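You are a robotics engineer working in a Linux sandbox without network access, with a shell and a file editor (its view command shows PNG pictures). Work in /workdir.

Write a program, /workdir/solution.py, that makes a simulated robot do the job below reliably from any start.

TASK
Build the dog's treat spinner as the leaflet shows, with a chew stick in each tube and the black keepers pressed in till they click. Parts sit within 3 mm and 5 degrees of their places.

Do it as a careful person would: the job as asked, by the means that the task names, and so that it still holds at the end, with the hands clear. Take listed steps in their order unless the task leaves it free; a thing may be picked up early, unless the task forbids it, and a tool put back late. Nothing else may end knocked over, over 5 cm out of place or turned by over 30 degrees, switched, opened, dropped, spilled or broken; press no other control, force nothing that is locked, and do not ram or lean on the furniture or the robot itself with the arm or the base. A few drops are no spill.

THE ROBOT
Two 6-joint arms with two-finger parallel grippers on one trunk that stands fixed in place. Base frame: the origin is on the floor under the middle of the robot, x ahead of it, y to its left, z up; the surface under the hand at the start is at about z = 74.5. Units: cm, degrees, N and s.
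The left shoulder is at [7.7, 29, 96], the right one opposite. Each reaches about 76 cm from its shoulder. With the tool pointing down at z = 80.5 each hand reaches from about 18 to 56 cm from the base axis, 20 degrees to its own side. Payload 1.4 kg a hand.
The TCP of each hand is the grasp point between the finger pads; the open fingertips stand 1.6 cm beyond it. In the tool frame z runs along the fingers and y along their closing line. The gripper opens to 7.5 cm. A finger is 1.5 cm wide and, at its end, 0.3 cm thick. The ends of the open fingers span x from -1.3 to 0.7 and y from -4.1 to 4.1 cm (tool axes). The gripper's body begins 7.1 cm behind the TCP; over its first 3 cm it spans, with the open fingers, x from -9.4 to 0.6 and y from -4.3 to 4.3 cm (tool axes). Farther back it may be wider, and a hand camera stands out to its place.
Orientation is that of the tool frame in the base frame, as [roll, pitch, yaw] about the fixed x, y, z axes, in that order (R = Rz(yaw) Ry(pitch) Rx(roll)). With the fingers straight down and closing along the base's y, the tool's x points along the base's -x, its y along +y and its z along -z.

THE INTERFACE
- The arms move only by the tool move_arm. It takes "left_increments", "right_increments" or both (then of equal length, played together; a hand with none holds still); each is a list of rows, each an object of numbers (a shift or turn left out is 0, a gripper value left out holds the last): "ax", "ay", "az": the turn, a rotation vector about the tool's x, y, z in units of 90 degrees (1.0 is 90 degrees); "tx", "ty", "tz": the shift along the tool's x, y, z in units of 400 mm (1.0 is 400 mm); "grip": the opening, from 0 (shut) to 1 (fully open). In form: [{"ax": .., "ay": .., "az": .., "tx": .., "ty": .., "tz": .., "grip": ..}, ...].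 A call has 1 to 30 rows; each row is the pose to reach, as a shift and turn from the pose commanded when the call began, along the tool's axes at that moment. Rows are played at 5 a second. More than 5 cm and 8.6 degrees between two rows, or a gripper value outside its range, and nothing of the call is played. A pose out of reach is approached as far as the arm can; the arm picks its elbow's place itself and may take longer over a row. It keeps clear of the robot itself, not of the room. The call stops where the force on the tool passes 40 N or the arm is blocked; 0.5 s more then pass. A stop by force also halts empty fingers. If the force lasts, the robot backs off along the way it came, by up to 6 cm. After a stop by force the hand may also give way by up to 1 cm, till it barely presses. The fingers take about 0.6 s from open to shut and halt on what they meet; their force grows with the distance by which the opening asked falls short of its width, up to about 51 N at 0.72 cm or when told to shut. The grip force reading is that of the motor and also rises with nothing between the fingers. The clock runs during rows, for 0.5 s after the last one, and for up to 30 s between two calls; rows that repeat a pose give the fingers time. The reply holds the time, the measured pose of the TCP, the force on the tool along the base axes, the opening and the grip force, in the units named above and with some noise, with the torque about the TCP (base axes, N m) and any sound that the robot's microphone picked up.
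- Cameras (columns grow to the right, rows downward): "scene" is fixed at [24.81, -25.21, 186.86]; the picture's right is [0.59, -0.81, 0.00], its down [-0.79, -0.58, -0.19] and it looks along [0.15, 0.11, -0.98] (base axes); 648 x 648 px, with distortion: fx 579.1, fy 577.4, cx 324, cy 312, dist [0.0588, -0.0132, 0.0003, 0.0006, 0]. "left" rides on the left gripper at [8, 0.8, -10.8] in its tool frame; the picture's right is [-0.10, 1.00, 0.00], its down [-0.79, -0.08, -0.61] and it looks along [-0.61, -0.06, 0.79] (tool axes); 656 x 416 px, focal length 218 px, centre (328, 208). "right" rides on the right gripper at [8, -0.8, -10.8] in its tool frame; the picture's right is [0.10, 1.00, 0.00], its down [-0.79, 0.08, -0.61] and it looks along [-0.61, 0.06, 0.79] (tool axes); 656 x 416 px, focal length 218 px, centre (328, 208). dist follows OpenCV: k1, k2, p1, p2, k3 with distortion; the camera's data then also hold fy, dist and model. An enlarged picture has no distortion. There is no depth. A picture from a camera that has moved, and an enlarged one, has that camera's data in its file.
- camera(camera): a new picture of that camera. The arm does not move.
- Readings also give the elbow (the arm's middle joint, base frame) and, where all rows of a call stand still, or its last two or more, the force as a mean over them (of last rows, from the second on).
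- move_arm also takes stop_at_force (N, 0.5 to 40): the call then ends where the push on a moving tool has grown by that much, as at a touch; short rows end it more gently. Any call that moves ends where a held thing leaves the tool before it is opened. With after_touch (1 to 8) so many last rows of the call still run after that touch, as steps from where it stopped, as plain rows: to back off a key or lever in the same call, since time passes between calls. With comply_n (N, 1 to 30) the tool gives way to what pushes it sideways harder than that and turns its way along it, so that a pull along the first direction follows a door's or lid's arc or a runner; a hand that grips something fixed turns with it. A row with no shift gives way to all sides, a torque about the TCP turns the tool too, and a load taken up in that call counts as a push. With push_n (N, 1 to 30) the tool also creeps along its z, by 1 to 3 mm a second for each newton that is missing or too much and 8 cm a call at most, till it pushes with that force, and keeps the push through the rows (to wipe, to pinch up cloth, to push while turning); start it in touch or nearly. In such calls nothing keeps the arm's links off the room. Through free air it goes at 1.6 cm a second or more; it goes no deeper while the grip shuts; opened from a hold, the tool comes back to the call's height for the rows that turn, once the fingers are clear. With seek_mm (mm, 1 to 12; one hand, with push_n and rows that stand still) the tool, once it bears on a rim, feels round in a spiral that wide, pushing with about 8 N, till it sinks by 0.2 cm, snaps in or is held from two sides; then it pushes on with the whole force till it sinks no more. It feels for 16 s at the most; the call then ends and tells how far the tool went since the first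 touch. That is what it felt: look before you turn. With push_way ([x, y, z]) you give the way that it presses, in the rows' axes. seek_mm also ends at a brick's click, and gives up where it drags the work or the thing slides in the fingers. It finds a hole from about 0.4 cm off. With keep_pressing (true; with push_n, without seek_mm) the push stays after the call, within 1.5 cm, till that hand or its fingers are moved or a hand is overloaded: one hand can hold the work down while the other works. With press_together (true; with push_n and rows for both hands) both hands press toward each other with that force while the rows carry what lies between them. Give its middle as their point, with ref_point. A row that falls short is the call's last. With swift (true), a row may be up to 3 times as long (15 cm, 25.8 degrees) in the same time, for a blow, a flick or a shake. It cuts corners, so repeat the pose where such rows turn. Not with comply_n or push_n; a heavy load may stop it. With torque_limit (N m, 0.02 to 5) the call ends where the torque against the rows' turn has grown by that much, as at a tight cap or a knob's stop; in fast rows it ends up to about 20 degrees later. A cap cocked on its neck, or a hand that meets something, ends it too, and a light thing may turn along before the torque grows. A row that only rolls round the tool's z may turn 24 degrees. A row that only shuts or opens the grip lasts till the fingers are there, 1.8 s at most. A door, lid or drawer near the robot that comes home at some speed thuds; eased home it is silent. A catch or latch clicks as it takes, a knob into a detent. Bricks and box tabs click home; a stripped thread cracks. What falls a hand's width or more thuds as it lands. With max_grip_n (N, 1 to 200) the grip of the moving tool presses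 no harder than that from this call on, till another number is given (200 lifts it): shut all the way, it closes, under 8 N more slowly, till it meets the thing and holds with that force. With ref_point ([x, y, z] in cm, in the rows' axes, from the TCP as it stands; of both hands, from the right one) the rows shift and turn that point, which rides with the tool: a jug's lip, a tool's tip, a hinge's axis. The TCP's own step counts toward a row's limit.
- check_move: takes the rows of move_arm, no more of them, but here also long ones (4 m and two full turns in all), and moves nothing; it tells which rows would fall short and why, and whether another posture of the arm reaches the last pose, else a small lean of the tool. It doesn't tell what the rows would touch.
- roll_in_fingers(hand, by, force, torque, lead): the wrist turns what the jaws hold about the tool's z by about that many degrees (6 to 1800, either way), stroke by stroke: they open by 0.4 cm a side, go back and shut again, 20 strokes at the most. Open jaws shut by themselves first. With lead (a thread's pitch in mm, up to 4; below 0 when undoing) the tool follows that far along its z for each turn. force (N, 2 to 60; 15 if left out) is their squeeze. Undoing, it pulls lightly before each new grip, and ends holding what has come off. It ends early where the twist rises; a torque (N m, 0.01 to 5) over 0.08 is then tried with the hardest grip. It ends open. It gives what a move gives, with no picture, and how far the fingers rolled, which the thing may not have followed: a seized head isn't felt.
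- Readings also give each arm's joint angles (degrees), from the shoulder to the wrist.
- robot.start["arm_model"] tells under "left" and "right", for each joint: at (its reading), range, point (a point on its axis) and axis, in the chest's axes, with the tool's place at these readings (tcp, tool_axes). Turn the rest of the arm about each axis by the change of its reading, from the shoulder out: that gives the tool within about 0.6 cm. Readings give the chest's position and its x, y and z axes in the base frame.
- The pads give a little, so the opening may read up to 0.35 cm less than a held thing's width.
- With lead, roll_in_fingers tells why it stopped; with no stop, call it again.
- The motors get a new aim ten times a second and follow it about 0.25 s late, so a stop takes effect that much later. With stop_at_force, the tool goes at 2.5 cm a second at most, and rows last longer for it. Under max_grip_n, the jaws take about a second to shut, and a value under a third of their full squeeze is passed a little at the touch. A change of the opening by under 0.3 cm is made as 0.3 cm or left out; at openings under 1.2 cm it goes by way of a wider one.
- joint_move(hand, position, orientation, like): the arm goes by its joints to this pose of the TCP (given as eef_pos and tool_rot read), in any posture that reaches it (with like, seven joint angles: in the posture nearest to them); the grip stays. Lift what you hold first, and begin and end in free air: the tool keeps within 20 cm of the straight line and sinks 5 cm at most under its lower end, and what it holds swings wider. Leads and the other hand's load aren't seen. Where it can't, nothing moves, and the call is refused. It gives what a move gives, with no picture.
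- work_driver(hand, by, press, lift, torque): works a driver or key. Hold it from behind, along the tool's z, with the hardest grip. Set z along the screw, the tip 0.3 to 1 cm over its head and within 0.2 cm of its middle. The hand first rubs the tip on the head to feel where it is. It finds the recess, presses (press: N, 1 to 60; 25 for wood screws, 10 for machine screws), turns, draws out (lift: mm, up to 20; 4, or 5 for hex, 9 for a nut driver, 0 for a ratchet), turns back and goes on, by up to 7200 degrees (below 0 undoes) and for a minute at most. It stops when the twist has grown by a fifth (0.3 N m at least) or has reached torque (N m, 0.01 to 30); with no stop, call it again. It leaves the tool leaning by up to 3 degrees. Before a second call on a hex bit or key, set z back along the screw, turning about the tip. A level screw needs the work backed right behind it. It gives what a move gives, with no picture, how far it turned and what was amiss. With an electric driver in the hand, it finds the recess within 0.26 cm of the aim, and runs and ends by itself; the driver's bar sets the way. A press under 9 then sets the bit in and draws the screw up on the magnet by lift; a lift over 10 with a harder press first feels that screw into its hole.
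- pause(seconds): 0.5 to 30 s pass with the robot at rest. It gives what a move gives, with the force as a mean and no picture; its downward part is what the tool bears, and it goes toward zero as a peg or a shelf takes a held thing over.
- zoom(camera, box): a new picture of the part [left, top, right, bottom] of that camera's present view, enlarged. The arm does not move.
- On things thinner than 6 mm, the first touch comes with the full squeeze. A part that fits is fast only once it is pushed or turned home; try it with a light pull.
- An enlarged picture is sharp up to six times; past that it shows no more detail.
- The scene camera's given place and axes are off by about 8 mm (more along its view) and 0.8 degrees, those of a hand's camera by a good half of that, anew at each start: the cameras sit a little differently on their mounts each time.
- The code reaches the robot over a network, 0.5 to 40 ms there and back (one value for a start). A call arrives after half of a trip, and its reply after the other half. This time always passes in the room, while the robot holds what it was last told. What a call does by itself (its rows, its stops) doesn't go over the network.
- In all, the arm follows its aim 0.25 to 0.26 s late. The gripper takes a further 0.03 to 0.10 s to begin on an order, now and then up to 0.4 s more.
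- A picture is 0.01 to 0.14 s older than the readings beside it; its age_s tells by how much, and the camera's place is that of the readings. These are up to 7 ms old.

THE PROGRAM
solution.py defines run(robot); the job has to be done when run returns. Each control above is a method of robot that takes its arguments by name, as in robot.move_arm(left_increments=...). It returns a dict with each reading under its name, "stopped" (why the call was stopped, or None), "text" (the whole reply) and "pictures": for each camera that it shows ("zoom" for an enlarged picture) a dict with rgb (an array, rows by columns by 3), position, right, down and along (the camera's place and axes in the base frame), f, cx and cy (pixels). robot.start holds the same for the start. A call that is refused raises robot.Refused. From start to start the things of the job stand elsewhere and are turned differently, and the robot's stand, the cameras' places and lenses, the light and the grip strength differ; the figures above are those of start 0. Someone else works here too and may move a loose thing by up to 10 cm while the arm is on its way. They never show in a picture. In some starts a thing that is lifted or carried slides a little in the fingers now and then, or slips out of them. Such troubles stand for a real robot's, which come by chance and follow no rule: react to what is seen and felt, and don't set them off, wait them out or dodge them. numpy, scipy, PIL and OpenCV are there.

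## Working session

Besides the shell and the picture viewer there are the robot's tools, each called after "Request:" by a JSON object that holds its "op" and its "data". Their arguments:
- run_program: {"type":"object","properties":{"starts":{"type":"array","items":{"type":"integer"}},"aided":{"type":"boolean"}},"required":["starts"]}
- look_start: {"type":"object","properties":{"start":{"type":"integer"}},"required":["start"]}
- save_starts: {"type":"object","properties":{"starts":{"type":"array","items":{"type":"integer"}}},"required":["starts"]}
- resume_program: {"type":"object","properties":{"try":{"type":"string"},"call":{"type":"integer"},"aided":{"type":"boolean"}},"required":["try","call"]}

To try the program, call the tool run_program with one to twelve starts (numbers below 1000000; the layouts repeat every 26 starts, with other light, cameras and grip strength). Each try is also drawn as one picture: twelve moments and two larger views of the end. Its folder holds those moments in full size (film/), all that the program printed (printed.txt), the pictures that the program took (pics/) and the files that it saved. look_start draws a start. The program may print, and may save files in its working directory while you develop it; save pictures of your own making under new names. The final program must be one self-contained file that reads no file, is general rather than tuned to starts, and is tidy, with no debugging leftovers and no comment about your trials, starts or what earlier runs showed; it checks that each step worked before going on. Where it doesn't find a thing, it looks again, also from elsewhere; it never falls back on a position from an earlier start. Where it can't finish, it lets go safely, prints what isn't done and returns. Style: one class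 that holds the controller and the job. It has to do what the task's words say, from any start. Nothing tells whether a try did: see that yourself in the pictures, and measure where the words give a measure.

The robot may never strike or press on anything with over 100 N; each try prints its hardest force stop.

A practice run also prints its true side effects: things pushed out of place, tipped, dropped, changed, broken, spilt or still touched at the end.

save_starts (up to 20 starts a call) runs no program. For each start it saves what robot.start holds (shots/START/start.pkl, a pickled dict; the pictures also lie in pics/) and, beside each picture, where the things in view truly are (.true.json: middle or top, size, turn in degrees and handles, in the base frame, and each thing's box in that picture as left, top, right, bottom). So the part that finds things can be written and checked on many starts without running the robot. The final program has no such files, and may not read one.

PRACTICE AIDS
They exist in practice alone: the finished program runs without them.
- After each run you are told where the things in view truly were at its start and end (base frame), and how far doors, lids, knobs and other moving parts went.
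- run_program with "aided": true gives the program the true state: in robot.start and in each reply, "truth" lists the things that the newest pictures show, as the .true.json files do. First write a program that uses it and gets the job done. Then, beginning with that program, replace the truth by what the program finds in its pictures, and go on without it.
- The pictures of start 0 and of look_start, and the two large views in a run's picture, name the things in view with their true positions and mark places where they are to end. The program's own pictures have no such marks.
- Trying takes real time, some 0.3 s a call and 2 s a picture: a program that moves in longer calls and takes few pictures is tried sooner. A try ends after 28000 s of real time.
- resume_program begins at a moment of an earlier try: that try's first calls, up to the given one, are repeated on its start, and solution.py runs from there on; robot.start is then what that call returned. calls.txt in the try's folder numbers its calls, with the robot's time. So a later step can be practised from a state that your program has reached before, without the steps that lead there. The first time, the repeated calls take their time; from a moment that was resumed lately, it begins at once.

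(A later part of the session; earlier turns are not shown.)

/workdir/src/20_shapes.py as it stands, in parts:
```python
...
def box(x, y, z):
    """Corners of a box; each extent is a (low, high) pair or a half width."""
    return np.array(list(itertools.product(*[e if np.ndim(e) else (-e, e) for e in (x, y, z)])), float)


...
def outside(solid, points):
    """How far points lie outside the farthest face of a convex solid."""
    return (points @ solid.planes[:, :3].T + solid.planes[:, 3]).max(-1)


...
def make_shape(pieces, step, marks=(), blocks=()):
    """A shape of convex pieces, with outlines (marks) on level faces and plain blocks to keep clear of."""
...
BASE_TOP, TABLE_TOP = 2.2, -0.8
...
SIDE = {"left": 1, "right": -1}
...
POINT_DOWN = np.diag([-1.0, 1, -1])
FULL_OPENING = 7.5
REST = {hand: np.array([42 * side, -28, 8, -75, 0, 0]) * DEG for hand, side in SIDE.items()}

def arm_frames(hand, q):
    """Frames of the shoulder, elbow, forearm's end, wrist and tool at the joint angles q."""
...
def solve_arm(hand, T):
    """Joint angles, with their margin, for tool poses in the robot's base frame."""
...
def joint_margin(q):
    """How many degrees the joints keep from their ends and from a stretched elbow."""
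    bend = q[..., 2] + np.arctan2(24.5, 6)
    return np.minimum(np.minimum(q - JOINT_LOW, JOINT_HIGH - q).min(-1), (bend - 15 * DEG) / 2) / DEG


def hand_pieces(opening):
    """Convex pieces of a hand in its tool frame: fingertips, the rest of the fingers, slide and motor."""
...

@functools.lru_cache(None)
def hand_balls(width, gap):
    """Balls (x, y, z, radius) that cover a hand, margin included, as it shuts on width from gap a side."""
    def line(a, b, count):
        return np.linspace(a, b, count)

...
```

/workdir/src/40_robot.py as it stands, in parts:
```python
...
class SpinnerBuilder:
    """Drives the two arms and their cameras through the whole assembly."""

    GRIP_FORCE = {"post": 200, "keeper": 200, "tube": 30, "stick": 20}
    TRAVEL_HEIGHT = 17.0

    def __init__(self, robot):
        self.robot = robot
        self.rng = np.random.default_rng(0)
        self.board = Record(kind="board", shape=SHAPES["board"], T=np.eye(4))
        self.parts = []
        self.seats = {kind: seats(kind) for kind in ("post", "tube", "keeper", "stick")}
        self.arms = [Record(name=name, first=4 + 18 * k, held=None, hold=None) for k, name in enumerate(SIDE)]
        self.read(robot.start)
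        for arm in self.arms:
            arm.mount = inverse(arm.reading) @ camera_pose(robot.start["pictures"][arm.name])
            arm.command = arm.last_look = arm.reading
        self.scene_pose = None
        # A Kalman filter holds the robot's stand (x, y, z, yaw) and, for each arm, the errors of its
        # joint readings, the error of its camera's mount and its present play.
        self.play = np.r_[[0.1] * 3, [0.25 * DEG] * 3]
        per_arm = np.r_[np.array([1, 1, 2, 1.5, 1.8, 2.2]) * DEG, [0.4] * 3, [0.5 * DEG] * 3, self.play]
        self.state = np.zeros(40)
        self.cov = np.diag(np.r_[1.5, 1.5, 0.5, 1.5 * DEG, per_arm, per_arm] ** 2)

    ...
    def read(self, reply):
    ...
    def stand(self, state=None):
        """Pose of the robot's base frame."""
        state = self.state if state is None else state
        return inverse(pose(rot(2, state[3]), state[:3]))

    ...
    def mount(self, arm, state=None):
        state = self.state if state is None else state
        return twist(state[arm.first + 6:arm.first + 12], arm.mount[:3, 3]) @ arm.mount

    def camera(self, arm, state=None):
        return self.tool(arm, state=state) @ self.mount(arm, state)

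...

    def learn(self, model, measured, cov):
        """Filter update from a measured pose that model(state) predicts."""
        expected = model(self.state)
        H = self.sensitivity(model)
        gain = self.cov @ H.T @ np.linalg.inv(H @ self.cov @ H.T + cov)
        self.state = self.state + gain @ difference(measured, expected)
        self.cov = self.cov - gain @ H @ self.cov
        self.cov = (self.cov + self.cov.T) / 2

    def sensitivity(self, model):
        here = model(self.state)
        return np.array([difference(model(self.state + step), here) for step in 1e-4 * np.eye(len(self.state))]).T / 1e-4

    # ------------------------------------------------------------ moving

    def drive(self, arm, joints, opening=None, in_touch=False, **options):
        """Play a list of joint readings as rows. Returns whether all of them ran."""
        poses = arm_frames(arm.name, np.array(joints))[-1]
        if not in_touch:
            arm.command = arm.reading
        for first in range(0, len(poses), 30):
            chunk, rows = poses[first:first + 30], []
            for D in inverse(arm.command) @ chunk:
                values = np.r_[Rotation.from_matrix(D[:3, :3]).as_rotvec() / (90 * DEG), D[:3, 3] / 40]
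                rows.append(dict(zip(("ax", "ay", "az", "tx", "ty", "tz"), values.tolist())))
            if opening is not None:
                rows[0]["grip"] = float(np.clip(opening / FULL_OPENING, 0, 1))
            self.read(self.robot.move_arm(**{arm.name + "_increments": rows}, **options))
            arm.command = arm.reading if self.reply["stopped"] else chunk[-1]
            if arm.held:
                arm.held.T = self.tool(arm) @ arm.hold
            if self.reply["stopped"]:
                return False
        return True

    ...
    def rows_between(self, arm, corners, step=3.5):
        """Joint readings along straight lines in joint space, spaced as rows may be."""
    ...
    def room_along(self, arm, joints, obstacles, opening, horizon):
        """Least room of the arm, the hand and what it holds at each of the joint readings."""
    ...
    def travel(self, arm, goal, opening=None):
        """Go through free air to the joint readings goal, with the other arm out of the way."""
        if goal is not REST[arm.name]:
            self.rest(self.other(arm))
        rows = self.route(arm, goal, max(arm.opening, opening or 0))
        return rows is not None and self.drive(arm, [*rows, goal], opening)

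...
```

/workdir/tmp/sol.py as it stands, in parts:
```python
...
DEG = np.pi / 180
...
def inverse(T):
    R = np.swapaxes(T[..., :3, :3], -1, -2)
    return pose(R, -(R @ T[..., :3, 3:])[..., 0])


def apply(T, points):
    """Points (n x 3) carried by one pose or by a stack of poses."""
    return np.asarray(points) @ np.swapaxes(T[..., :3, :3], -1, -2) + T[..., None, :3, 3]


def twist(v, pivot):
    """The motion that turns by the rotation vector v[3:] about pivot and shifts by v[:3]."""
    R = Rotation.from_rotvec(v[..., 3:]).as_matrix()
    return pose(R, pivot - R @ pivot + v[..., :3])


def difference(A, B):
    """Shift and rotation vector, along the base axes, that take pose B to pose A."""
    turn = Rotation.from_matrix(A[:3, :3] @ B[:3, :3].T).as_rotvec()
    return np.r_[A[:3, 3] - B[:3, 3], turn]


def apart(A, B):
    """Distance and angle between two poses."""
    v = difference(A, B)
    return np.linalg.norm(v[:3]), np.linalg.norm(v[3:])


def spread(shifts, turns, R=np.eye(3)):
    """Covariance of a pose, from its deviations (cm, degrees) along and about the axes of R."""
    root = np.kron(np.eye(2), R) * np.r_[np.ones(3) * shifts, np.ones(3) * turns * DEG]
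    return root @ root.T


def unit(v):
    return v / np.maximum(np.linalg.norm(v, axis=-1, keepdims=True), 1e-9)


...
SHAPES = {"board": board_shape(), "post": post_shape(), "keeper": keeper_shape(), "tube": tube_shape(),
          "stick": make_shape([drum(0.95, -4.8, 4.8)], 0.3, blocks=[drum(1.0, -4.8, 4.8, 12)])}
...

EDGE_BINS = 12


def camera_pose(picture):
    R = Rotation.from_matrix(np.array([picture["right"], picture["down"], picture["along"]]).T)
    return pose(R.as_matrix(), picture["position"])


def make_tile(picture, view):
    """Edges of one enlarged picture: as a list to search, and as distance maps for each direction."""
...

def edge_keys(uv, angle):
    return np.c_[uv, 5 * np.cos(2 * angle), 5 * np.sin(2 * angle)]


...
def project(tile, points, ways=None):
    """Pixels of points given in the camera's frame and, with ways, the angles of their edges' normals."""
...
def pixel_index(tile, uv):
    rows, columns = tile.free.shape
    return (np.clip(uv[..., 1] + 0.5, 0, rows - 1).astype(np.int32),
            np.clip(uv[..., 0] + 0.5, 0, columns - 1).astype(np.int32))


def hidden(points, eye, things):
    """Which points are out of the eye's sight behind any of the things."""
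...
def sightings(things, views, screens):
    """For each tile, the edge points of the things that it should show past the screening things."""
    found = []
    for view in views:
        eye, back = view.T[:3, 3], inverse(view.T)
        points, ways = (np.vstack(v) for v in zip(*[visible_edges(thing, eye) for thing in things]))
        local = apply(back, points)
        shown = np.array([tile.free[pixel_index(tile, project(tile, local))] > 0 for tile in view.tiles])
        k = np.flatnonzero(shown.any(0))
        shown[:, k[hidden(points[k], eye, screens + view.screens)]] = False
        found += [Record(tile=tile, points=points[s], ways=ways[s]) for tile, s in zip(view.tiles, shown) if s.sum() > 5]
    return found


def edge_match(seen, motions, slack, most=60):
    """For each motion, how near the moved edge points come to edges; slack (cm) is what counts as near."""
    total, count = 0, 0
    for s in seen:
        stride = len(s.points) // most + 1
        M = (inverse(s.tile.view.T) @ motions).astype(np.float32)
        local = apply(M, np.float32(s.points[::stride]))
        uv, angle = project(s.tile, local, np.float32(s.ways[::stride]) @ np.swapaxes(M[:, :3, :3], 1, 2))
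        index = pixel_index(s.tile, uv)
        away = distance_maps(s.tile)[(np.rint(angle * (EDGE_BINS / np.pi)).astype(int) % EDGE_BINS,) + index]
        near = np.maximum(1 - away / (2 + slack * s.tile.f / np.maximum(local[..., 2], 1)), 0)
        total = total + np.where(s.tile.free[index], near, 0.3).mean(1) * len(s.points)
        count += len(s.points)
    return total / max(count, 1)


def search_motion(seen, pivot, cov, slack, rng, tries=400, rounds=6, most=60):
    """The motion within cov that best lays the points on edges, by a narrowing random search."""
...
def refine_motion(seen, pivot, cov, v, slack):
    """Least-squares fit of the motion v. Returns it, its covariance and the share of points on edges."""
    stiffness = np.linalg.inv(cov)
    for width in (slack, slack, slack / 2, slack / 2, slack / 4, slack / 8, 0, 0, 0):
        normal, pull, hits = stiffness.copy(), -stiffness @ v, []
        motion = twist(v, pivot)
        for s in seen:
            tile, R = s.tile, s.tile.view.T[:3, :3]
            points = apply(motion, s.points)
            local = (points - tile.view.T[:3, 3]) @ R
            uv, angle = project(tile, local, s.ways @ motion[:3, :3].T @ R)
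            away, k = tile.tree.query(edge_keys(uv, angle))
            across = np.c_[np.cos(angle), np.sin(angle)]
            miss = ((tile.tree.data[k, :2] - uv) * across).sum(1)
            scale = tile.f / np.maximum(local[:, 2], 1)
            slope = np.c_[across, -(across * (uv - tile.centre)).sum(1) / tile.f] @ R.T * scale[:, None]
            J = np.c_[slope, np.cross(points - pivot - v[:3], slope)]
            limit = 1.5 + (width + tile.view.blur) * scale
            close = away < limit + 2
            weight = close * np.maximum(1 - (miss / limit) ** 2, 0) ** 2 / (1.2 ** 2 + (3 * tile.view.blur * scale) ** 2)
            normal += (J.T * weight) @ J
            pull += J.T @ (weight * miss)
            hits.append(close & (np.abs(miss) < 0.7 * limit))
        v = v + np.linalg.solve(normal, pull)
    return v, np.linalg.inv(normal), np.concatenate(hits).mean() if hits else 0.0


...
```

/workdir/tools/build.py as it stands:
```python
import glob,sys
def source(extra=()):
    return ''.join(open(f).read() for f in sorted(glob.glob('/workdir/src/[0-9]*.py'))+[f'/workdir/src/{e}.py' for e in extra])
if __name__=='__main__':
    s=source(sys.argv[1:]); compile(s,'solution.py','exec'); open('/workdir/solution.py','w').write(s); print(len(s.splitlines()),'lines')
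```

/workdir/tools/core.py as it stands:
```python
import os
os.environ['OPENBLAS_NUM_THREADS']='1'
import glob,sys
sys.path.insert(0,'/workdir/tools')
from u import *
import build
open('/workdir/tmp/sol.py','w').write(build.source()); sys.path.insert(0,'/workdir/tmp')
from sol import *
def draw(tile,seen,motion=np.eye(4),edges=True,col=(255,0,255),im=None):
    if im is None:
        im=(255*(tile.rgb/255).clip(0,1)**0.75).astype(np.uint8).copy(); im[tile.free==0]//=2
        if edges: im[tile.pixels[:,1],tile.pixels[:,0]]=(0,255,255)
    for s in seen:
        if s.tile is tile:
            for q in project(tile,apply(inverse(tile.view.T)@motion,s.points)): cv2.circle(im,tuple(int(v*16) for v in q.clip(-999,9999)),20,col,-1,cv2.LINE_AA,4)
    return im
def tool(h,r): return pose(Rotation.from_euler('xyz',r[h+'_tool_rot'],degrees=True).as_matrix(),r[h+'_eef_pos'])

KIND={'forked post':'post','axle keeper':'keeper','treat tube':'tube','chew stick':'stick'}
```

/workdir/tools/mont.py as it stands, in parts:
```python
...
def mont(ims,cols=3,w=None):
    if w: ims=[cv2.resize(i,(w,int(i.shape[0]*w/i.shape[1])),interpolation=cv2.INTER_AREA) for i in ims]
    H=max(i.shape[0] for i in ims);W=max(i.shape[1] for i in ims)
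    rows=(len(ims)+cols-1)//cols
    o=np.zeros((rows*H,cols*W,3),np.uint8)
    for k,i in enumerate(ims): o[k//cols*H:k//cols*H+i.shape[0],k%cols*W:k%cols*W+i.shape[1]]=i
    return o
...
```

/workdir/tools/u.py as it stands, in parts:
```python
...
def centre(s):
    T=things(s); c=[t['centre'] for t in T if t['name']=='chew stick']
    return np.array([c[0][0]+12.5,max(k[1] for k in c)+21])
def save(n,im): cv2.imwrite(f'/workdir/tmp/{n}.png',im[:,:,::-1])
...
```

```bash
cd /workdir; python3 - <<'E'
import re
s=open('src/40_robot.py').read()
old=s[s.index("    def learn(self"):s.index("    # ------------------------------------------------------------ moving")]
new='''    def loosen(self, arm, distance):
        """The farther an arm goes, the less is known of its play."""
        keep, k = np.exp(-0.02 - distance / 20), np.arange(arm.first + 12, arm.first + 18)
        self.state[k] *= keep
        self.cov[k] *= keep
        self.cov[:, k] *= keep
        self.cov[k, k] += (1 - keep ** 2) * self.PLAY ** 2

'''
s=s.replace(old,new)
s=s.replace('''    TRAVEL_HEIGHT = 17.0
''','''    PLAY = np.r_[[0.12] * 3, [0.3 * DEG] * 3]
''')
s=s.replace('''        self.play = np.r_[[0.1] * 3, [0.25 * DEG] * 3]
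''','').replace('self.play]','self.PLAY]').replace("        self.scene_pose = None\n","").replace("arm.command = arm.last_look = arm.reading","arm.command = arm.reading")
s=s.replace("self.state = np.zeros(40)","self.state = np.r_[ARM_LENGTH, 0, TABLE_HEIGHT - TABLE_TOP, np.zeros(37)]")
s=s.replace('''            self.read(self.robot.move_arm(**{arm.name + "_increments": rows}, **options))
            arm.command = arm.reading if''','''            before = arm.reading
            self.read(self.robot.move_arm(**{arm.name + "_increments": rows}, **options))
            self.loosen(arm, np.dot(apart(arm.reading, before), (1, 20)))
            arm.command = arm.reading if''')
open('src/40_robot.py','w').write(s)
s=open('src/20_shapes.py').read()
s=s.replace("FULL_OPENING = 7.5\n","FULL_OPENING, ARM_LENGTH, TABLE_HEIGHT = 7.5, 52.0, 74.5\n")
s=s.replace('''@functools.lru_cache(None)
def hand_balls''','''def fingertip_shape():
    """The outline of the open fingertips."""
    shape = make_shape(hand_pieces(FULL_OPENING)[:2], 0.1)
    tip = shape.points[:, 2] > -0.85
    shape.points, shape.ways, shape.faces = shape.points[tip], shape.ways[tip], [face[tip] for face in shape.faces]
    shape.crease = np.zeros(tip.sum(), bool)
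    return shape


@functools.lru_cache(None)
def hand_balls''')
open('src/20_shapes.py','w').write(s)
E
cat > src/50_see.py <<'E'
    # ------------------------------------------------------------ seeing

    def enlarged(self, camera, local=None):
        """An enlarged picture around points given in the camera's frame, or else of its whole view."""
        lens = self.robot.start["pictures"][camera]
        size = np.array(lens["rgb"].shape[1::-1])
        middle = half = size / 2
        if local is not None:
            uv = (local[:, :2] / np.maximum(local[:, 2:], 1) * lens["f"] + (lens["cx"], lens["cy"])).clip(0, size)
            half = size / 2 * np.clip((np.ptp(uv, axis=0) / size).max(), 0.2, 0.5)
            middle = ((uv.min(0) + uv.max(0)) / 2).clip(half, size - half)
        corners = [round(float(v)) for v in (*(middle - half), *(middle + half))]
        return self.robot.zoom(camera=camera, box=corners)["pictures"]["zoom"]

    def hand_view(self, arm):
        """A wide picture from a hand's camera, with the hand itself masked."""
        picture = self.enlarged(arm.name)
        arm.reading = camera_pose(picture) @ inverse(arm.mount)
        arm.q = solve_arm(arm.name, arm.reading)[0]
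        blinds = [apply(inverse(self.mount(arm)), piece) for piece in hand_pieces(arm.opening)]
        return make_view(self.camera(arm), picture, blinds)

    def learn(self, model, view, things, screens):
        """Fit a view, whose pose is model(state), to things of known pose, and tell the filter if it fits."""
        here = model(self.state)
        H = np.array([difference(model(self.state + step), here) for step in 1e-4 * np.eye(len(self.state))]).T / 1e-4
        doubt = H @ self.cov @ H.T
        gain = self.cov @ H.T @ np.linalg.inv(doubt)
        slack = max(0.3, 0.7 * np.sqrt(np.trace(doubt[:3, :3])))
        best, least = None, 0.4
        for tries in (0, 500, 1500)[int(slack > 0.4):]:
            state, view.T = self.state, here
            for again in (False, True):
                seen, eye, v = sightings(things, [view], screens), view.T[:3, 3], np.zeros(6)
                if tries and not again:
                    v = search_motion(seen, eye, doubt, slack, self.rng, tries, 8, 100)
                v, left, share = refine_motion(seen, eye, doubt, v, 0.2 if again else max(0.3, slack / 3))
                state = state - gain @ v
                view.T = model(state)
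            if share > least:
                best, least = (state, self.cov - gain @ (doubt - left) @ gain.T), share
            if least > 0.62:
                break
        if best:
            self.state, self.cov = best[0], (best[1] + best[1].T) / 2
        view.T = model(self.state)
        return least if best else 0.0

    def look(self, arm, *focuses):
        """A wide picture and one for each set of points, from a camera that is then located by the board."""
        view = self.hand_view(arm)
        for points in focuses:
            view.tiles.append(make_tile(self.enlarged(arm.name, apply(inverse(view.T), points)), view))
        view.fit = self.learn(lambda state: self.camera(arm, state), view, [self.board], [self.board] + self.parts)
        if arm.held:
            arm.held.T = self.tool(arm) @ arm.hold
        return view

    def see_fingertips(self, arm):
        """Learn from the open fingertips' outline how the camera sits on the hand."""
        tips = Record(shape=fingertip_shape(), T=np.eye(4))
        view = make_view(self.mount(arm), self.enlarged(arm.name, apply(inverse(self.mount(arm)), 1.3 * tips.shape.corners)))
        return self.learn(lambda state: self.mount(arm, state), view, [tips], [tips])

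    def viewpoint(self, arm, target, eye):
        """Joint readings, clear of everything, that bring the camera near eye with target in view beside the fingers."""
        obstacles, best = self.obstacles(arm.held), arm.q
        for scatter in (70, 30, 14, 7, 3):
            q = best + scatter * DEG * self.rng.normal(size=(6000, 6))
            q = np.vstack([best, q[joint_margin(q) > 4]])
            C = self.tool(arm, q) @ self.mount(arm)
            sight = unit(apply(inverse(C), [target])[:, 0])
            cost = (np.linalg.norm(C[:, :3, 3] - eye, axis=1) / 5 + (sight[:, 0] / 0.45) ** 2
                    + ((np.arctan2(-sight[:, 1], sight[:, 2]) / DEG - 24) / 6) ** 2 + 0.5 * np.linalg.norm(q - arm.q, axis=1))
            top = np.argsort(cost)[:30]
            best = q[top[np.argmin(cost[top] - 20 * self.room_along(arm, q[top], obstacles, FULL_OPENING, 4.0))]]
        return best

    def look_from(self, target, offset, radius, arm=None):
        """Look at the region within radius of target from about target + offset, by default with the nearer arm."""
        eye = np.add(target, offset)
        arm = arm or self.arms[int(apply(inverse(self.stand()), [eye])[0, 1] < 0)]
        self.travel(arm, self.viewpoint(arm, target, eye))
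        return self.look(arm, target + box(radius, radius, min(radius, 3)))

    def find_board(self):
        """Search the table for the work board, with the scene camera or else with either hand's."""
        grid = np.array(list(itertools.product(np.arange(-21, 22, 1.5), np.arange(-24, 25, 1.5), [0], [0], [0],
                                               np.arange(-20, 21, 2.5) * DEG)))
        for arm in [None] + self.arms:
            if arm:
                self.travel(arm, self.viewpoint(arm, np.zeros(3), np.array([-15, 8 * SIDE[arm.name], 45])))
                view, doubt = self.hand_view(arm), spread(1.0, 2.5)
            else:
                picture = self.enlarged("scene")
                view, doubt = make_view(self.stand() @ camera_pose(picture), picture), spread(1.2, 0.8)
            seen, fits = sightings([self.board], [view], [self.board]), []
            merit = np.concatenate([edge_match(seen, twist(some, np.zeros(3)), 1.2, 150) for some in np.array_split(grid, 8)])
            for _ in range(6):
                v = grid[np.argmax(merit)]
                merit[np.linalg.norm((grid - v) * (1, 1, 0, 0, 0, 30), axis=1) < 4] = 0
                guess = Record(shape=self.board.shape, T=twist(v, np.zeros(3)))
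                fits.append((fit_pose(guess, [view], [], doubt, 1.2, self.rng), guess.T))
            share, T = max(fits, key=lambda fit: fit[0])
            if share > 0.45:
                T = inverse(self.stand()) @ T
                self.state[[0, 1, 3]] = T[0, 3], T[1, 3], np.arctan2(T[1, 0], T[0, 0])
                return True
        return False

E
python3 - <<'E'
s=open('/workdir/src/30_vision.py').read()
s=s.replace('''def edge_keys(''','''def make_view(T, picture, blinds=()):
    """What a camera sees from the pose T, past the blinds (convex pieces in its own frame)."""
    view = Record(T=T, blinds=blinds)
    view.tiles = [make_tile(picture, view)]
    return view


def edge_keys(''')
s=s.replace("screens + view.screens","screens").replace("tile.view.blur","EDGE_BLUR").replace("EDGE_BINS = 12\n","EDGE_BINS = 12\nEDGE_BLUR = 0.02\n")
s=s.replace('''    total, count = 0, 0
''','''    total, count = np.zeros(len(motions)), 0
''')
s=s.rstrip('\n')+'''


def fit_pose(thing, views, screens, cov, slack, rng=None, tries=300):
    """Move a thing, within cov, to where the views show it (with rng: by a search). Returns the share that fits."""
    screens = [thing] + [other for other in screens if other is not thing]
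    start, pivot, v = thing.T, thing.T[:3, 3], np.zeros(6)
    for searching in [True] * bool(rng) + [False, False]:
        seen, back = sightings([thing], views, screens), inverse(twist(v, pivot))
        for s in seen:
            s.points, s.ways = apply(back, s.points), s.ways @ back[:3, :3].T
        if searching:
            v = search_motion(seen, pivot, cov, slack, rng, tries)
        else:
            v, _, share = refine_motion(seen, pivot, cov, v, slack)
        thing.T, slack = twist(v, pivot) @ start, slack / 2
    return share


'''
open('/workdir/src/30_vision.py','w').write(s)
E
cat > tmp/t1.py <<'E'
import sys,time; sys.path.insert(0,'tools')
from core import *
import sol
for h in SIDE: print(arm_frames(h,REST[h])[-1], arm_frames(h,REST[h])[1][:3,3])
class Fake:
    def __init__(s,n): s.start=start(n)
    def zoom(s,camera,box):
        p=dict(s.start['pictures'][camera])
        if 'dist' in p:
            K=np.array([[p['f'],0,p['cx']-.5],[0,p['fy'],p['cy']-.5],[0,0,1]]); K2=K.copy(); K2[1,1]=p['f']
            p['rgb']=cv2.undistort(p['rgb'],K,p['dist'],None,K2)
        return {'pictures':{'zoom':p}}
of=sol.fit_pose; sh=[]
def fp(*a,**k): r=of(*a,**k); sh.append(r); return r
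sol.fit_pose=fp
for n in range(26):
    b=SpinnerBuilder(Fake(n)); b.arms=[]; t=time.time(); sh.clear(); ok=b.find_board(); print(n,ok,b.state[:2]-centre(n),'%.1f'%(b.state[3]/DEG),np.array(sh),'%.1f'%(time.time()-t),b.robot.start['pictures']['scene'].get('model'))
E
python3 tmp/t1.py
```

```text
[[  0.06  -0.67   0.74  31.93]
 [  0.06   0.74   0.67  53.35]
 [ -1.     0.     0.09 131.04]
 [  0.     0.     0.     1.  ]] [ -1.72  23.05 119.31]
[[  0.06   0.67   0.74  31.93]
 [ -0.06   0.74  -0.67 -53.35]
 [ -1.     0.     0.09 131.04]
 [  0.     0.     0.     1.  ]] [ -1.72 -23.05 119.31]
0 True [-1.36  0.12] 0.3 [0.61 0.38 0.61 0.14 0.3  0.31] 0.5 radial
1 True [ 0.21 -0.01] -0.3 [0.69 0.45 0.69 0.18 0.38 0.19] 0.5 radial
2 True [-0.17 -0.17] 0.7 [0.85 0.49 0.21 0.53 0.86 0.23] 0.4 radial
3 True [-0.89  0.62] 0.2 [0.68 0.37 0.37 0.31 0.31 0.18] 0.5 radial
4 True [-0.32 -0.78] -0.3 [0.77 0.77 0.77 0.35 0.29 0.17] 0.5 radial
5 True [0.97 0.03] 0.7 [0.83 0.48 0.19 0.44 0.27 0.17] 0.5 radial
6 True [ 0.54 -0.36] 0.0 [0.61 0.34 0.28 0.27 0.37 0.26] 0.5 radial
7 True [-1.06  2.01] 0.3 [0.82 0.2  0.44 0.5  0.25 0.2 ] 0.5 radial
8 True [-0.69  1.01] 0.8 [0.89 0.55 0.89 0.47 0.44 0.33] 0.5 radial
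9 True [0.42 0.66] -0.2 [0.94 0.55 0.94 0.25 0.42 0.4 ] 0.4 radial
10 True [1.35 0.96] 0.2 [0.76 0.44 0.42 0.22 0.38 0.16] 0.5 radial
11 True [ 0.49 -0.88] -0.6 [0.66 0.16 0.33 0.41 0.22 0.18] 0.5 radial
12 True [-0.71 -0.34] -0.3 [0.78 0.48 0.21 0.5  0.14 0.19] 0.6 radial
13 True [1.39 0.08] -0.3 [0.77 0.77 0.77 0.28 0.29 0.77] 0.4 radial
14 True [ 0.43 -1.61] -0.3 [0.72 0.43 0.72 0.4  0.72 0.19] 0.5 radial
15 True [-1.45  0.32] 0.8 [0.49 0.31 0.16 0.13 0.16 0.12] 0.5 radial
16 True [0.97 1.02] 0.8 [0.69 0.38 0.33 0.43 0.18 0.34] 0.5 radial
17 True [-0.66  1.17] 0.2 [0.73 0.27 0.25 0.33 0.38 0.2 ] 0.6 radial
18 True [-0.87 -0.88] -0.4 [0.78 0.51 0.49 0.21 0.16 0.18] 0.6 radial
19 True [2.23 1.44] 0.5 [0.66 0.42 0.4  0.18 0.31 0.21] 0.5 radial
20 True [ 0.73 -0.19] 0.7 [0.73 0.46 0.38 0.16 0.16 0.15] 0.5 radial
21 True [-1.02 -1.63] 0.2 [0.82 0.46 0.82 0.23 0.82 0.35] 0.5 radial
22 True [0.01 0.13] 0.1 [0.92 0.35 0.19 0.55 0.53 0.26] 0.5 radial
23 True [-0.18  0.39] -0.1 [0.73 0.48 0.73 0.26 0.32 0.73] 0.5 radial
24 True [-0.12 -0.32] -0.7 [0.85 0.54 0.45 0.51 0.42 0.23] 0.5 radial
25 True [-0.98  1.35] 0.9 [0.72 0.72 0.71 0.3  0.5  0.38] 0.5 radial
```

```bash
cd /workdir; sed -i 's/\[42 \* side, -28, 8, -75, 0, 0\]/[42 * side, -15, 0, -40, 0, 0]/' src/20_shapes.py
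cat > src/dev.py <<'E'
import pickle, time
_mt = make_tile
def make_tile(picture, view):
    t = _mt(picture, view); t.picture = picture; return t
def run(robot):
    b = SpinnerBuilder(robot); out = open('log.txt', 'w')
    for arm in b.arms:
        b.drive(arm, b.rows_between(arm, [arm.q, REST[arm.name]]))
    print(b.find_board(), b.state[:4], file=out)
    views = []; line = []
    for k, y in enumerate(range(48, -49, -12)):
        t = time.time()
        v = b.look_from(np.array([-4, y, 1.]), (6 * (-1) ** k, 0, 38), 15); views.append(v)
        arm = [a for a in b.arms if np.abs(a.q - REST[a.name]).max() > 5 * DEG][0]
        v.arm = arm.name; v.q = arm.q
        tip = b.see_fingertips(arm) if y in (24, -24) else -1
        print(y, arm.name, (arm.q / DEG).round(), v.T[:3, 3].round(1), '%.2f %.2f' % (v.fit, tip), b.reply['time'], b.reply['stopped'], '%.1f' % (time.time() - t), b.state[:4].round(2), file=out)
        line.append('%.2f' % v.fit + (' tip%.2f' % tip if tip >= 0 else ''))
    views.append(b.look_from(np.array([24, -5, 8.]), (-24, 0, 24), 14))
    print(*line, '%.2f' % views[-1].fit)
    pickle.dump((b.state, b.cov, [(v.T, v.blinds, [t.picture for t in v.tiles]) for v in views]), open('survey.pkl', 'wb'))
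E
python3 tools/build.py dev
```

```text
1036 lines
```

Request:
{"op": "run_program", "data": {"starts": [0,2], "aided": true}}

```text
start 0: the program ran to its end; ended at 40 s after 36 calls; force stops 0; side effects: none; picture: runs/008_start0/film.png
truly, at the start (base frame, cm): forked post middle [54.1, 8.8, 81.5], turned 98.0 degrees; forked post middle [34.3, 20.0, 76.7], turned 0.0 degrees; forked post middle [51.4, 21.4, 76.2], turned 82.0 degrees; forked post middle [53.7, 32.4, 76.2], turned -122.0 degrees; treat tube middle [44.7, -54.8, 76.4], turned -13.0 degrees; chew stick middle [38.2, -28.5, 80.1], turned -90.0 degrees; treat tube middle [53.7, -30.2, 80.0], turned -141.0 degrees; chew stick middle [38.2, -35.5, 80.1], turned -90.0 degrees; treat tube middle [52.7, -38.9, 80.0], turned 133.0 degrees; chew stick middle [38.2, -42.5, 80.1], turned -90.0 degrees; axle keeper middle [32.9, 34.9, 75.7], turned 100.0 degrees; axle keeper middle [35.6, 5.3, 76.2], turned 93.0 degrees; axle keeper middle [57.5, 12.2, 76.2], turned -69.0 degrees; axle keeper middle [38.2, 13.2, 76.6], turned -90.0 degrees; spinner base middle [50.7, -7.5, 76.4], turned -90.0 degrees; spinner work board middle [50.7, -7.5, 75.9], turned -90.0 degrees
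truly, at the end (base frame, cm): forked post middle [54.1, 8.8, 81.5], turned 98.0 degrees; forked post middle [34.3, 20.0, 76.7], turned 0.0 degrees; forked post middle [51.4, 21.4, 76.2], turned 82.0 degrees; forked post middle [53.7, 32.4, 76.2], turned -122.0 degrees; treat tube middle [44.7, -54.8, 76.4], turned -13.0 degrees; chew stick middle [38.2, -28.5, 80.1], turned -90.0 degrees; treat tube middle [53.7, -30.2, 80.0], turned -141.0 degrees; chew stick middle [38.2, -35.5, 80.1], turned -90.0 degrees; treat tube middle [52.7, -38.9, 80.0], turned 133.0 degrees; chew stick middle [38.2, -42.5, 80.1], turned -90.0 degrees; axle keeper middle [32.9, 34.9, 75.7], turned 100.0 degrees; axle keeper middle [35.6, 5.3, 76.2], turned 93.0 degrees; axle keeper middle [57.5, 12.2, 76.2], turned -69.0 degrees; axle keeper middle [38.2, 13.2, 76.6], turned -90.0 degrees; spinner base middle [50.7, -7.5, 76.4], turned -90.0 degrees; spinner leaflet middle [81.9, -6.5, 87.8], turned -88.0 degrees
0.82 0.79 0.88 tip0.93 0.89 0.99 0.94 0.92 tip0.99 0.94 0.90 0.99

start 2: the program ran to its end; ended at 34 s after 36 calls; force stops 0; side effects: none; picture: runs/008_start2/film.png
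truly, at the start (base frame, cm): forked post middle [44.7, 38.4, 76.9], turned 0.0 degrees; forked post middle [64.6, 41.4, 76.2], turned -73.0 degrees; forked post middle [49.1, 44.6, 75.9], turned -90.0 degrees; forked post middle [55.5, 19.5, 77.1], turned -89.0 degrees; treat tube middle [64.5, -28.8, 80.0], turned 15.0 degrees; chew stick middle [48.2, -18.5, 80.1], turned -90.0 degrees; treat tube middle [54.1, -22.6, 80.0], turned 3.0 degrees; chew stick middle [48.2, -25.5, 80.1], turned -90.0 degrees; treat tube middle [55.5, -36.5, 80.0], turned -149.0 degrees; chew stick middle [48.2, -32.5, 80.1], turned -90.0 degrees; axle keeper middle [49.3, 15.8, 76.2], turned 7.0 degrees; axle keeper middle [43.4, 34.6, 76.2], turned 180.0 degrees; axle keeper middle [43.8, 10.2, 76.2], turned -174.0 degrees; axle keeper middle [66.9, 27.3, 76.2], turned -20.0 degrees; tea towel middle [35.0, 80.2, 88.2], its own corners [[18.3, 91.5, 88.0], [18.5, 91.1, 88.2], [19.2, 91.2, 88.3], [19.6, 91.2, 88.6]], 27% lying open; ironing board middle [25.0, 80.0, 43.9], turned 0.0 degrees
truly, at the end (base frame, cm): forked post middle [44.7, 38.4, 76.9], turned 0.0 degrees; forked post middle [64.6, 41.4, 76.2], turned -73.0 degrees; forked post middle [49.1, 44.6, 75.9], turned -90.0 degrees; forked post middle [55.5, 19.5, 77.1], turned -89.0 degrees; treat tube middle [64.5, -28.8, 80.0], turned 15.0 degrees; chew stick middle [48.2, -18.5, 80.1], turned -90.0 degrees; treat tube middle [54.1, -22.6, 80.0], turned 3.0 degrees; chew stick middle [48.2, -25.5, 80.1], turned -90.0 degrees; treat tube middle [55.5, -36.5, 80.0], turned -149.0 degrees; chew stick middle [48.2, -32.5, 80.1], turned -90.0 degrees; axle keeper middle [49.3, 15.8, 76.2], turned 7.0 degrees; axle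 keeper middle [43.4, 34.6, 76.2], turned 180.0 degrees; axle keeper middle [43.8, 10.2, 76.2], turned -174.0 degrees; axle keeper middle [66.9, 27.3, 76.2], turned -20.0 degrees; spinner leaflet middle [90.4, -4.0, 87.8], turned -88.0 degrees; spinner base middle [60.7, 2.5, 76.4], turned -90.0 degrees
0.67 0.76 0.82 tip0.99 0.87 0.93 0.96 0.88 tip0.68 0.89 0.93 0.97
```

```bash
cd /workdir; cat runs/008_start*/log.txt; python3 - <<'E'
import sys; sys.path.insert(0,'tools')
from core import *
st,cov,V=pickle.load(open('runs/008_start0/survey.pkl','rb'))
st,cov,V2=pickle.load(open('runs/008_start2/survey.pkl','rb'))
save('a',mont([v[2][1]['rgb'] for v in V]+[V2[1][2][1]['rgb'],V2[-1][2][1]['rgb']],3,560))
E
```

```text
True [ 4.93305294e+01 -7.37662084e+00  7.53000000e+01  5.86929675e-03]
48 left [  -2.   27.  -27.   -8.    7. -109.] [-0.4 47.9 39. ] 0.82 -1.00 12.7 None 4.0 [ 5.082e+01 -7.370e+00  7.552e+01 -1.000e-02]
36 left [-24.   6.   6. -19.  16. -95.] [-10.2  36.5  38.6] 0.79 -1.00 14.7 None 1.8 [51.2  -7.67 75.57  0.  ]
24 left [ -30.   30.  -32.   -9.    2. -111.] [ 1.1 24.4 38.2] 0.88 0.93 16.5 None 2.3 [50.83 -7.22 75.32  0.  ]
12 left [-55.  24. -16. -18.  18. -99.] [-10.6  11.4  38.6] 0.89 -1.00 18.5 None 2.0 [51.11 -7.29 75.14  0.  ]
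0 right [  10.   37.  -37.  -13.   13. -111.] [ 1.6 -1.6 38.1] 0.99 -1.00 28.7 None 6.0 [ 5.073e+01 -7.710e+00  7.511e+01 -1.000e-02]
-12 right [ -5.  17. -12. -10.  14. -84.] [ -9.8 -11.8  39.1] 0.94 -1.00 30.7 None 2.0 [50.81 -7.64 75.08 -0.  ]
-24 right [ -18.   26.  -22.   -7.   11. -113.] [  0.5 -23.8  38.1] 0.92 0.99 32.8 None 2.5 [50.86 -7.64 75.1  -0.  ]
-36 right [-43.  16.  -7. -16.  20. -88.] [ -9.6 -36.   38.9] 0.94 -1.00 34.8 None 1.8 [ 5.071e+01 -7.770e+00  7.512e+01 -1.000e-02]
-48 right [ -44.   33.  -34.   -8.    9. -113.] [ -1.9 -46.4  38.4] 0.90 -1.00 36.4 None 1.8 [ 5.067e+01 -7.780e+00  7.512e+01 -1.000e-02]
True [6.05248935e+01 2.32766288e+00 7.53000000e+01 1.16738382e-02]
48 left [ 33.  34. -26. -30.  -5. 114.] [-6.9 44.  35.2] 0.67 -1.00 9.7 None 3.3 [ 6.169e+01  2.880e+00  7.555e+01 -1.000e-02]
36 left [ 27.  22. -10. -35. -15. 113.] [-10.   35.5  37.9] 0.76 -1.00 11.3 None 1.9 [61.39  2.85 75.53 -0.  ]
24 left [ 12.  36. -30. -24. -13. 113.] [-4.6 24.7 36.8] 0.82 0.99 13.0 None 2.3 [61.4   2.8  75.52 -0.  ]
12 left [ -2.  32. -28. -14. -14. 112.] [-10.1  12.1  38.3] 0.87 -1.00 15.0 None 2.0 [61.61  2.8  75.57  0.  ]
0 left [-12.  46. -41. -24. -15. 114.] [-6.1  3.7 34.4] 0.93 -1.00 16.7 None 2.0 [61.36  2.83 75.58 -0.  ]
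-12 right [  10.   29.  -25.  -29.   10. -112.] [ -9.4 -11.7  38.9] 0.96 -1.00 24.9 None 5.2 [61.32  2.74 75.7  -0.  ]
-24 right [  -4.   41.  -43.   -8.   12. -114.] [ -4.2 -23.9  37.1] 0.88 0.68 26.7 None 2.4 [61.53  3.07 75.44  0.  ]
-36 right [ -21.   22.  -15.  -21.   16. -109.] [-10.1 -35.8  38.9] 0.89 -1.00 28.5 None 1.9 [61.53  3.05 75.4   0.  ]
-48 right [ -28.   38.  -36.  -20.    7. -113.] [ -4.3 -45.8  36.9] 0.93 -1.00 30.2 None 2.0 [61.47  2.97 75.45  0.  ]
```

View /workdir/tmp/a.png

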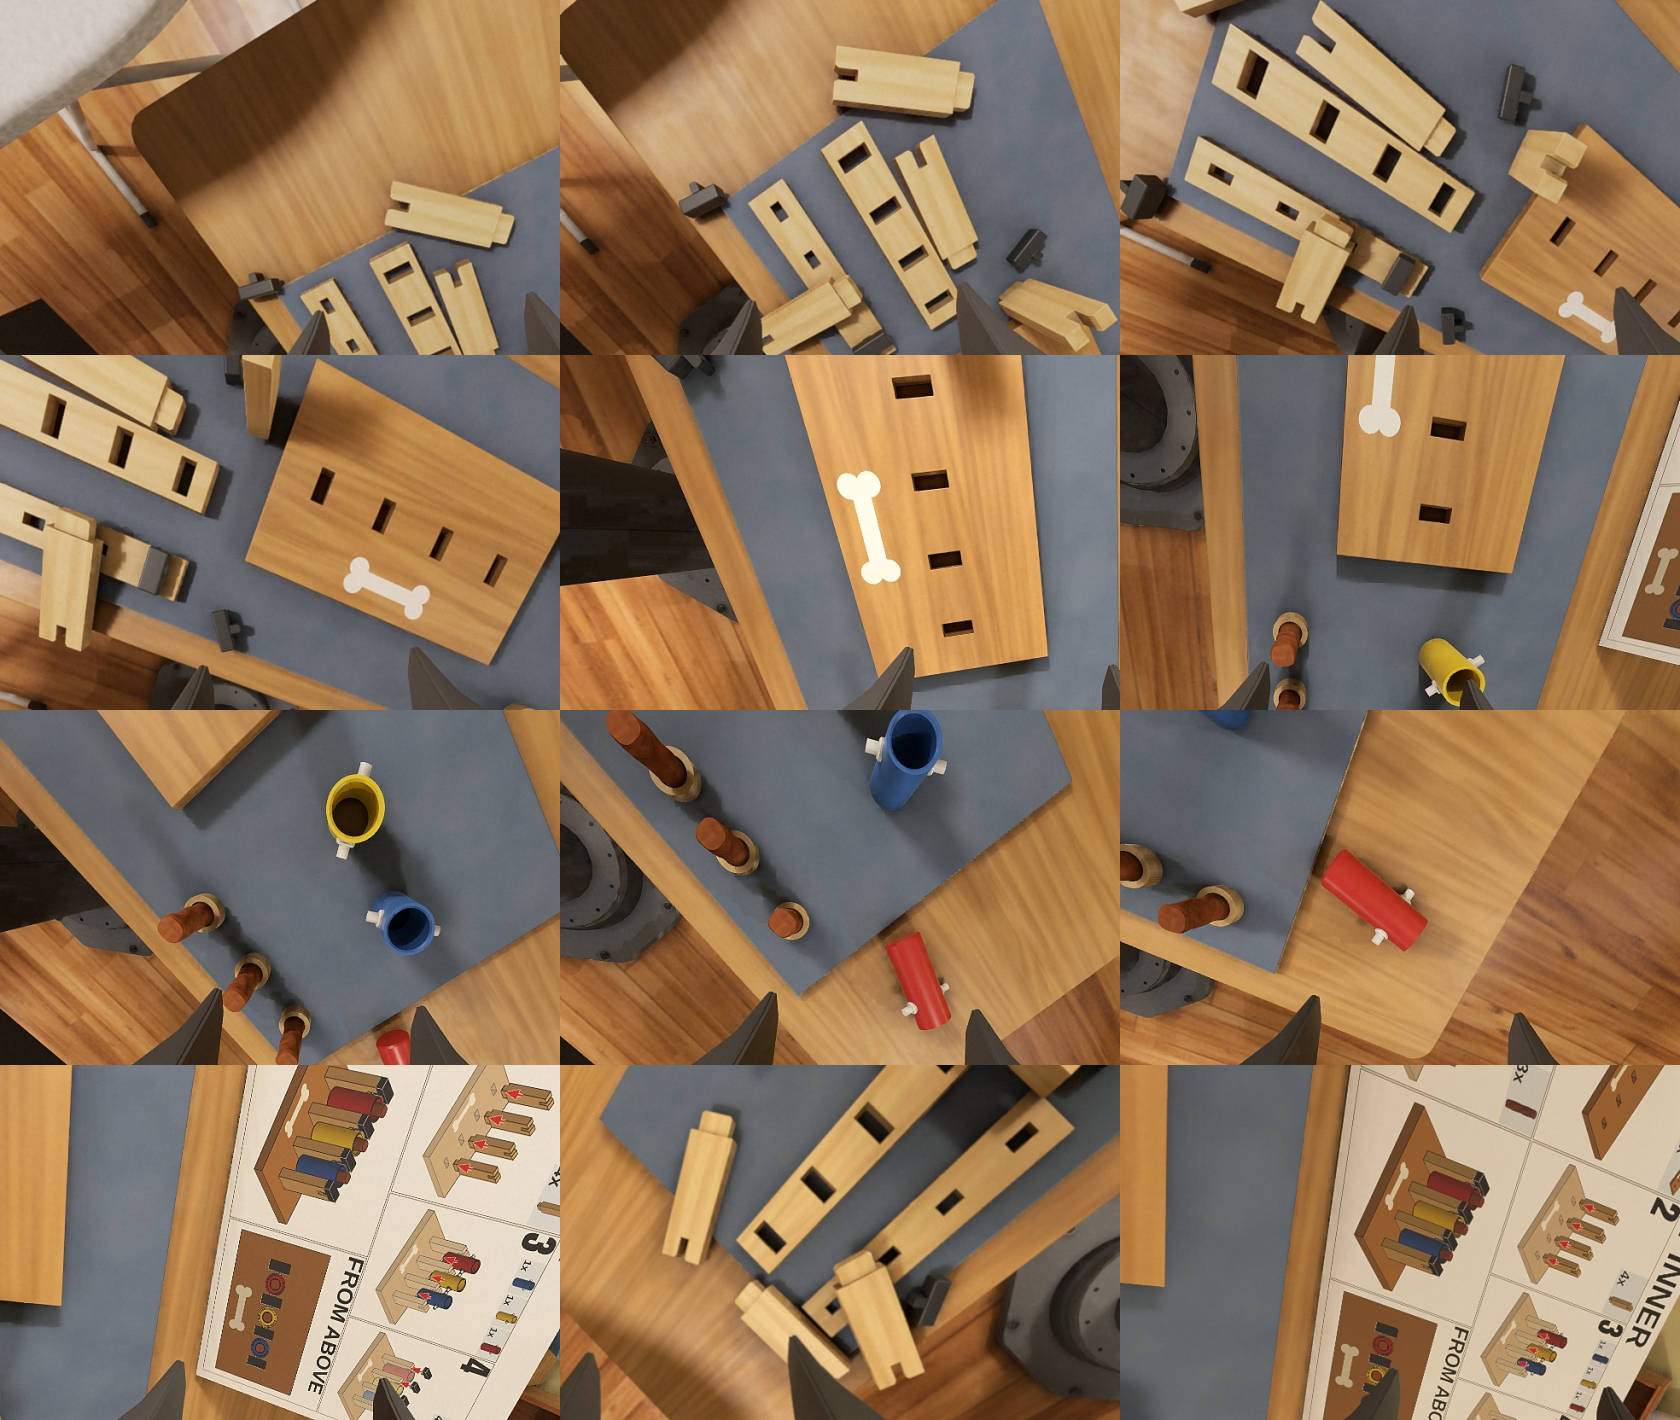

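```bash
cd /workdir; cat > tmp/t2.py <<'E'
import sys,time; sys.path.insert(0,'tools')
from core import *
for run in ['008_start0','008_start2']:
  st,cov,V=pickle.load(open(f'runs/{run}/survey.pkl','rb'))
  for T,bl,(w,z) in V[::2]:
    k=w['f']/z['f']; M=np.array([[k,0,w['cx']-k*z['cx']],[0,k,w['cy']-k*z['cy']]])
    a=cv2.warpAffine(w['rgb'],M,(656,416),flags=cv2.WARP_INVERSE_MAP|cv2.INTER_LINEAR).astype(float)
    b=z['rgb'].astype(float)
    print(np.median(a/(b+.01),(0,1)),np.median((a/(b+.01))[:60,:60]),np.median((a/(b+.01))[170:240,300:360]),end=' | ')
  print()
c2=pickle.load(open('tmp/cal2.pkl','rb')); cal=pickle.load(open('tmp/cal1.pkl','rb'))
for (run,res),(W,VT) in zip(cal.items(),c2):
    B,st,log=pickle.load(open(f'runs/{run}/log.pkl','rb'))
    W=[Record(kind=k,shape=SHAPES[k],T=T) for k,T in W]; acc={}; mats=[]
    for (k,h,T,C,_,sc,c,piv),V in zip(res,VT):
        view=make_view(V,log[k][2],[apply(inverse(C)@T,q) for q in hand_pieces(7.5)]); t=view.tiles[0]
        def col(P,scr):
            i=pixel_index(t,project(t,apply(inverse(V),P))); ok=(t.free[i]>0)&~hidden(P,V[:3,3],scr); return np.log(t.rgb[i][ok]+8)
        m=np.median(col(B+np.array([(x,y,.05) for x in range(-16,17,2) for y in range(-40,41,2)]),W),0); mats.append(np.exp(m)-8)
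        for j,o in enumerate(W[1:]):
            P=o.shape.skin*.7; P=P[outside(o.shape.solids[0],P)<-.2]; L=col(apply(o.T,P),[x for x in W if x is not o])-m
            acc.setdefault(o.kind+(str(j) if o.kind=='tube' else ''),[]).append(L)
        acc.setdefault('mat',[]).append(col(B+np.array([(x,y,.05) for x in range(-16,17,2) for y in range(-40,41,2)]),W)-m)
        acc.setdefault('table',[]).append(col(B+np.array([(x,y,-.75) for x in range(-16,17,2) for y in (-52,-48,-44,44,48,52)]),W)-m)
    print(run,np.array(mats)[::4].round().astype(int).tolist())
    for n,L in acc.items():
        L=np.vstack(L); F=np.c_[L[:,0]-L[:,2],L[:,1]-(L[:,0]+L[:,2])/2,L.mean(1)]; print('%-8s'%n,*np.percentile(F,[3,20,50,80,97],axis=0).T)
E
python3 tmp/t2.py
```

```text
[1.02 1.02 1.03] 1.0153325470488694 1.016987671155048 | [1.04 1.04 1.04] 1.04014873624441 1.0432190760059612 | [0.91 0.91 0.91] 0.9533775142425299 0.9133737140659551 | [1.1 1.1 1.1] 1.1062652909264972 1.0939235962738227 | [0.94 0.94 0.94] 0.9438370245771422 0.9374381551330113 | 
[1.02 1.03 1.04] 1.029260402881929 1.0296970601402775 | [1.03 1.03 1.03] 1.019318512765751 1.022680787236944 | [0.96 0.96 0.96] 0.951142183562312 0.9573449633017763 | [1.15 1.15 1.16] 1.1553273427471118 1.1462016827216193 | [0.93 0.93 0.93] 0.8998500249958341 0.9296794767850387 | 
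006_start18 [[109, 115, 122], [109, 115, 117], [121, 126, 129], [120, 128, 139], [104, 108, 113], [114, 120, 125], [101, 114, 118], [100, 113, 120], [105, 117, 119], [110, 125, 134], [98, 111, 116]]
keeper   [0.19 0.22 0.25 0.39 0.67] [-0.01 -0.    0.01  0.02  0.07] [-1.48 -0.91 -0.43 -0.09  0.23]
stick    [1.24 1.4  1.48 1.6  1.75] [-0.03 -0.    0.02  0.04  0.09] [-1.38 -1.02 -0.73 -0.55 -0.19]
post     [0.53 0.62 0.78 0.89 1.08] [0.07 0.11 0.12 0.14 0.16] [-0.66  0.03  0.2   0.42  0.51]
tube11   [0.52 0.77 1.32 1.52 1.62] [-0.52 -0.47 -0.37 -0.26 -0.15] [-1.1  -0.76 -0.43  0.15  0.33]
tube12   [0.3  1.47 1.75 1.93 2.29] [0.02 0.46 0.59 0.65 0.74] [-1.45 -0.49 -0.15  0.05  0.47]
tube13   [-0.81 -0.75 -0.7  -0.52  0.22] [-0.06 -0.04 -0.02  0.    0.02] [-0.76 -0.52 -0.38 -0.24  0.45]
mat      [-0.07 -0.04 -0.01  0.04  0.38] [-0.02 -0.01 -0.    0.    0.02] [-0.55 -0.14  0.    0.07  0.16]
table    [0.47 0.64 0.74 0.85 0.95] [0.01 0.05 0.08 0.12 0.14] [-0.06  0.18  0.28  0.34  0.41]
006_start6 [[98, 105, 113], [94, 101, 105], [95, 102, 105], [99, 106, 117], [89, 94, 100], [91, 98, 107], [91, 100, 103], [89, 97, 102], [96, 105, 108], [97, 106, 112], [95, 103, 110]]
keeper   [0.17 0.2  0.23 0.29 0.56] [-0.02 -0.    0.01  0.02  0.07] [-1.42 -1.16 -0.58 -0.34  0.15]
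stick    [1.25 1.43 1.5  1.62 1.76] [-0.01  0.01  0.02  0.05  0.09] [-1.37 -1.04 -0.76 -0.56 -0.15]
post     [0.47 0.57 0.64 0.75 0.96] [0.06 0.09 0.11 0.13 0.14] [-0.47  0.17  0.42  0.5   0.56]
tube11   [0.5  0.9  1.27 1.51 1.68] [-0.5  -0.42 -0.32 -0.24 -0.14] [-1.06 -0.66 -0.29  0.11  0.39]
tube12   [0.56 1.58 1.8  1.92 2.29] [0.09 0.49 0.61 0.65 0.74] [-1.41 -0.5  -0.13 -0.01  0.28]
tube13   [-0.81 -0.76 -0.7  -0.54  0.23] [-0.06 -0.04 -0.02 -0.    0.01] [-0.72 -0.53 -0.41 -0.28  0.37]
mat      [-0.07 -0.03 -0.01  0.04  0.34] [-0.02 -0.01 -0.    0.    0.02] [-0.53 -0.14  0.    0.06  0.13]
table    [0.51 0.67 0.78 0.87 0.96] [0.02 0.06 0.09 0.12 0.14] [-0.08  0.18  0.27  0.35  0.43]
```

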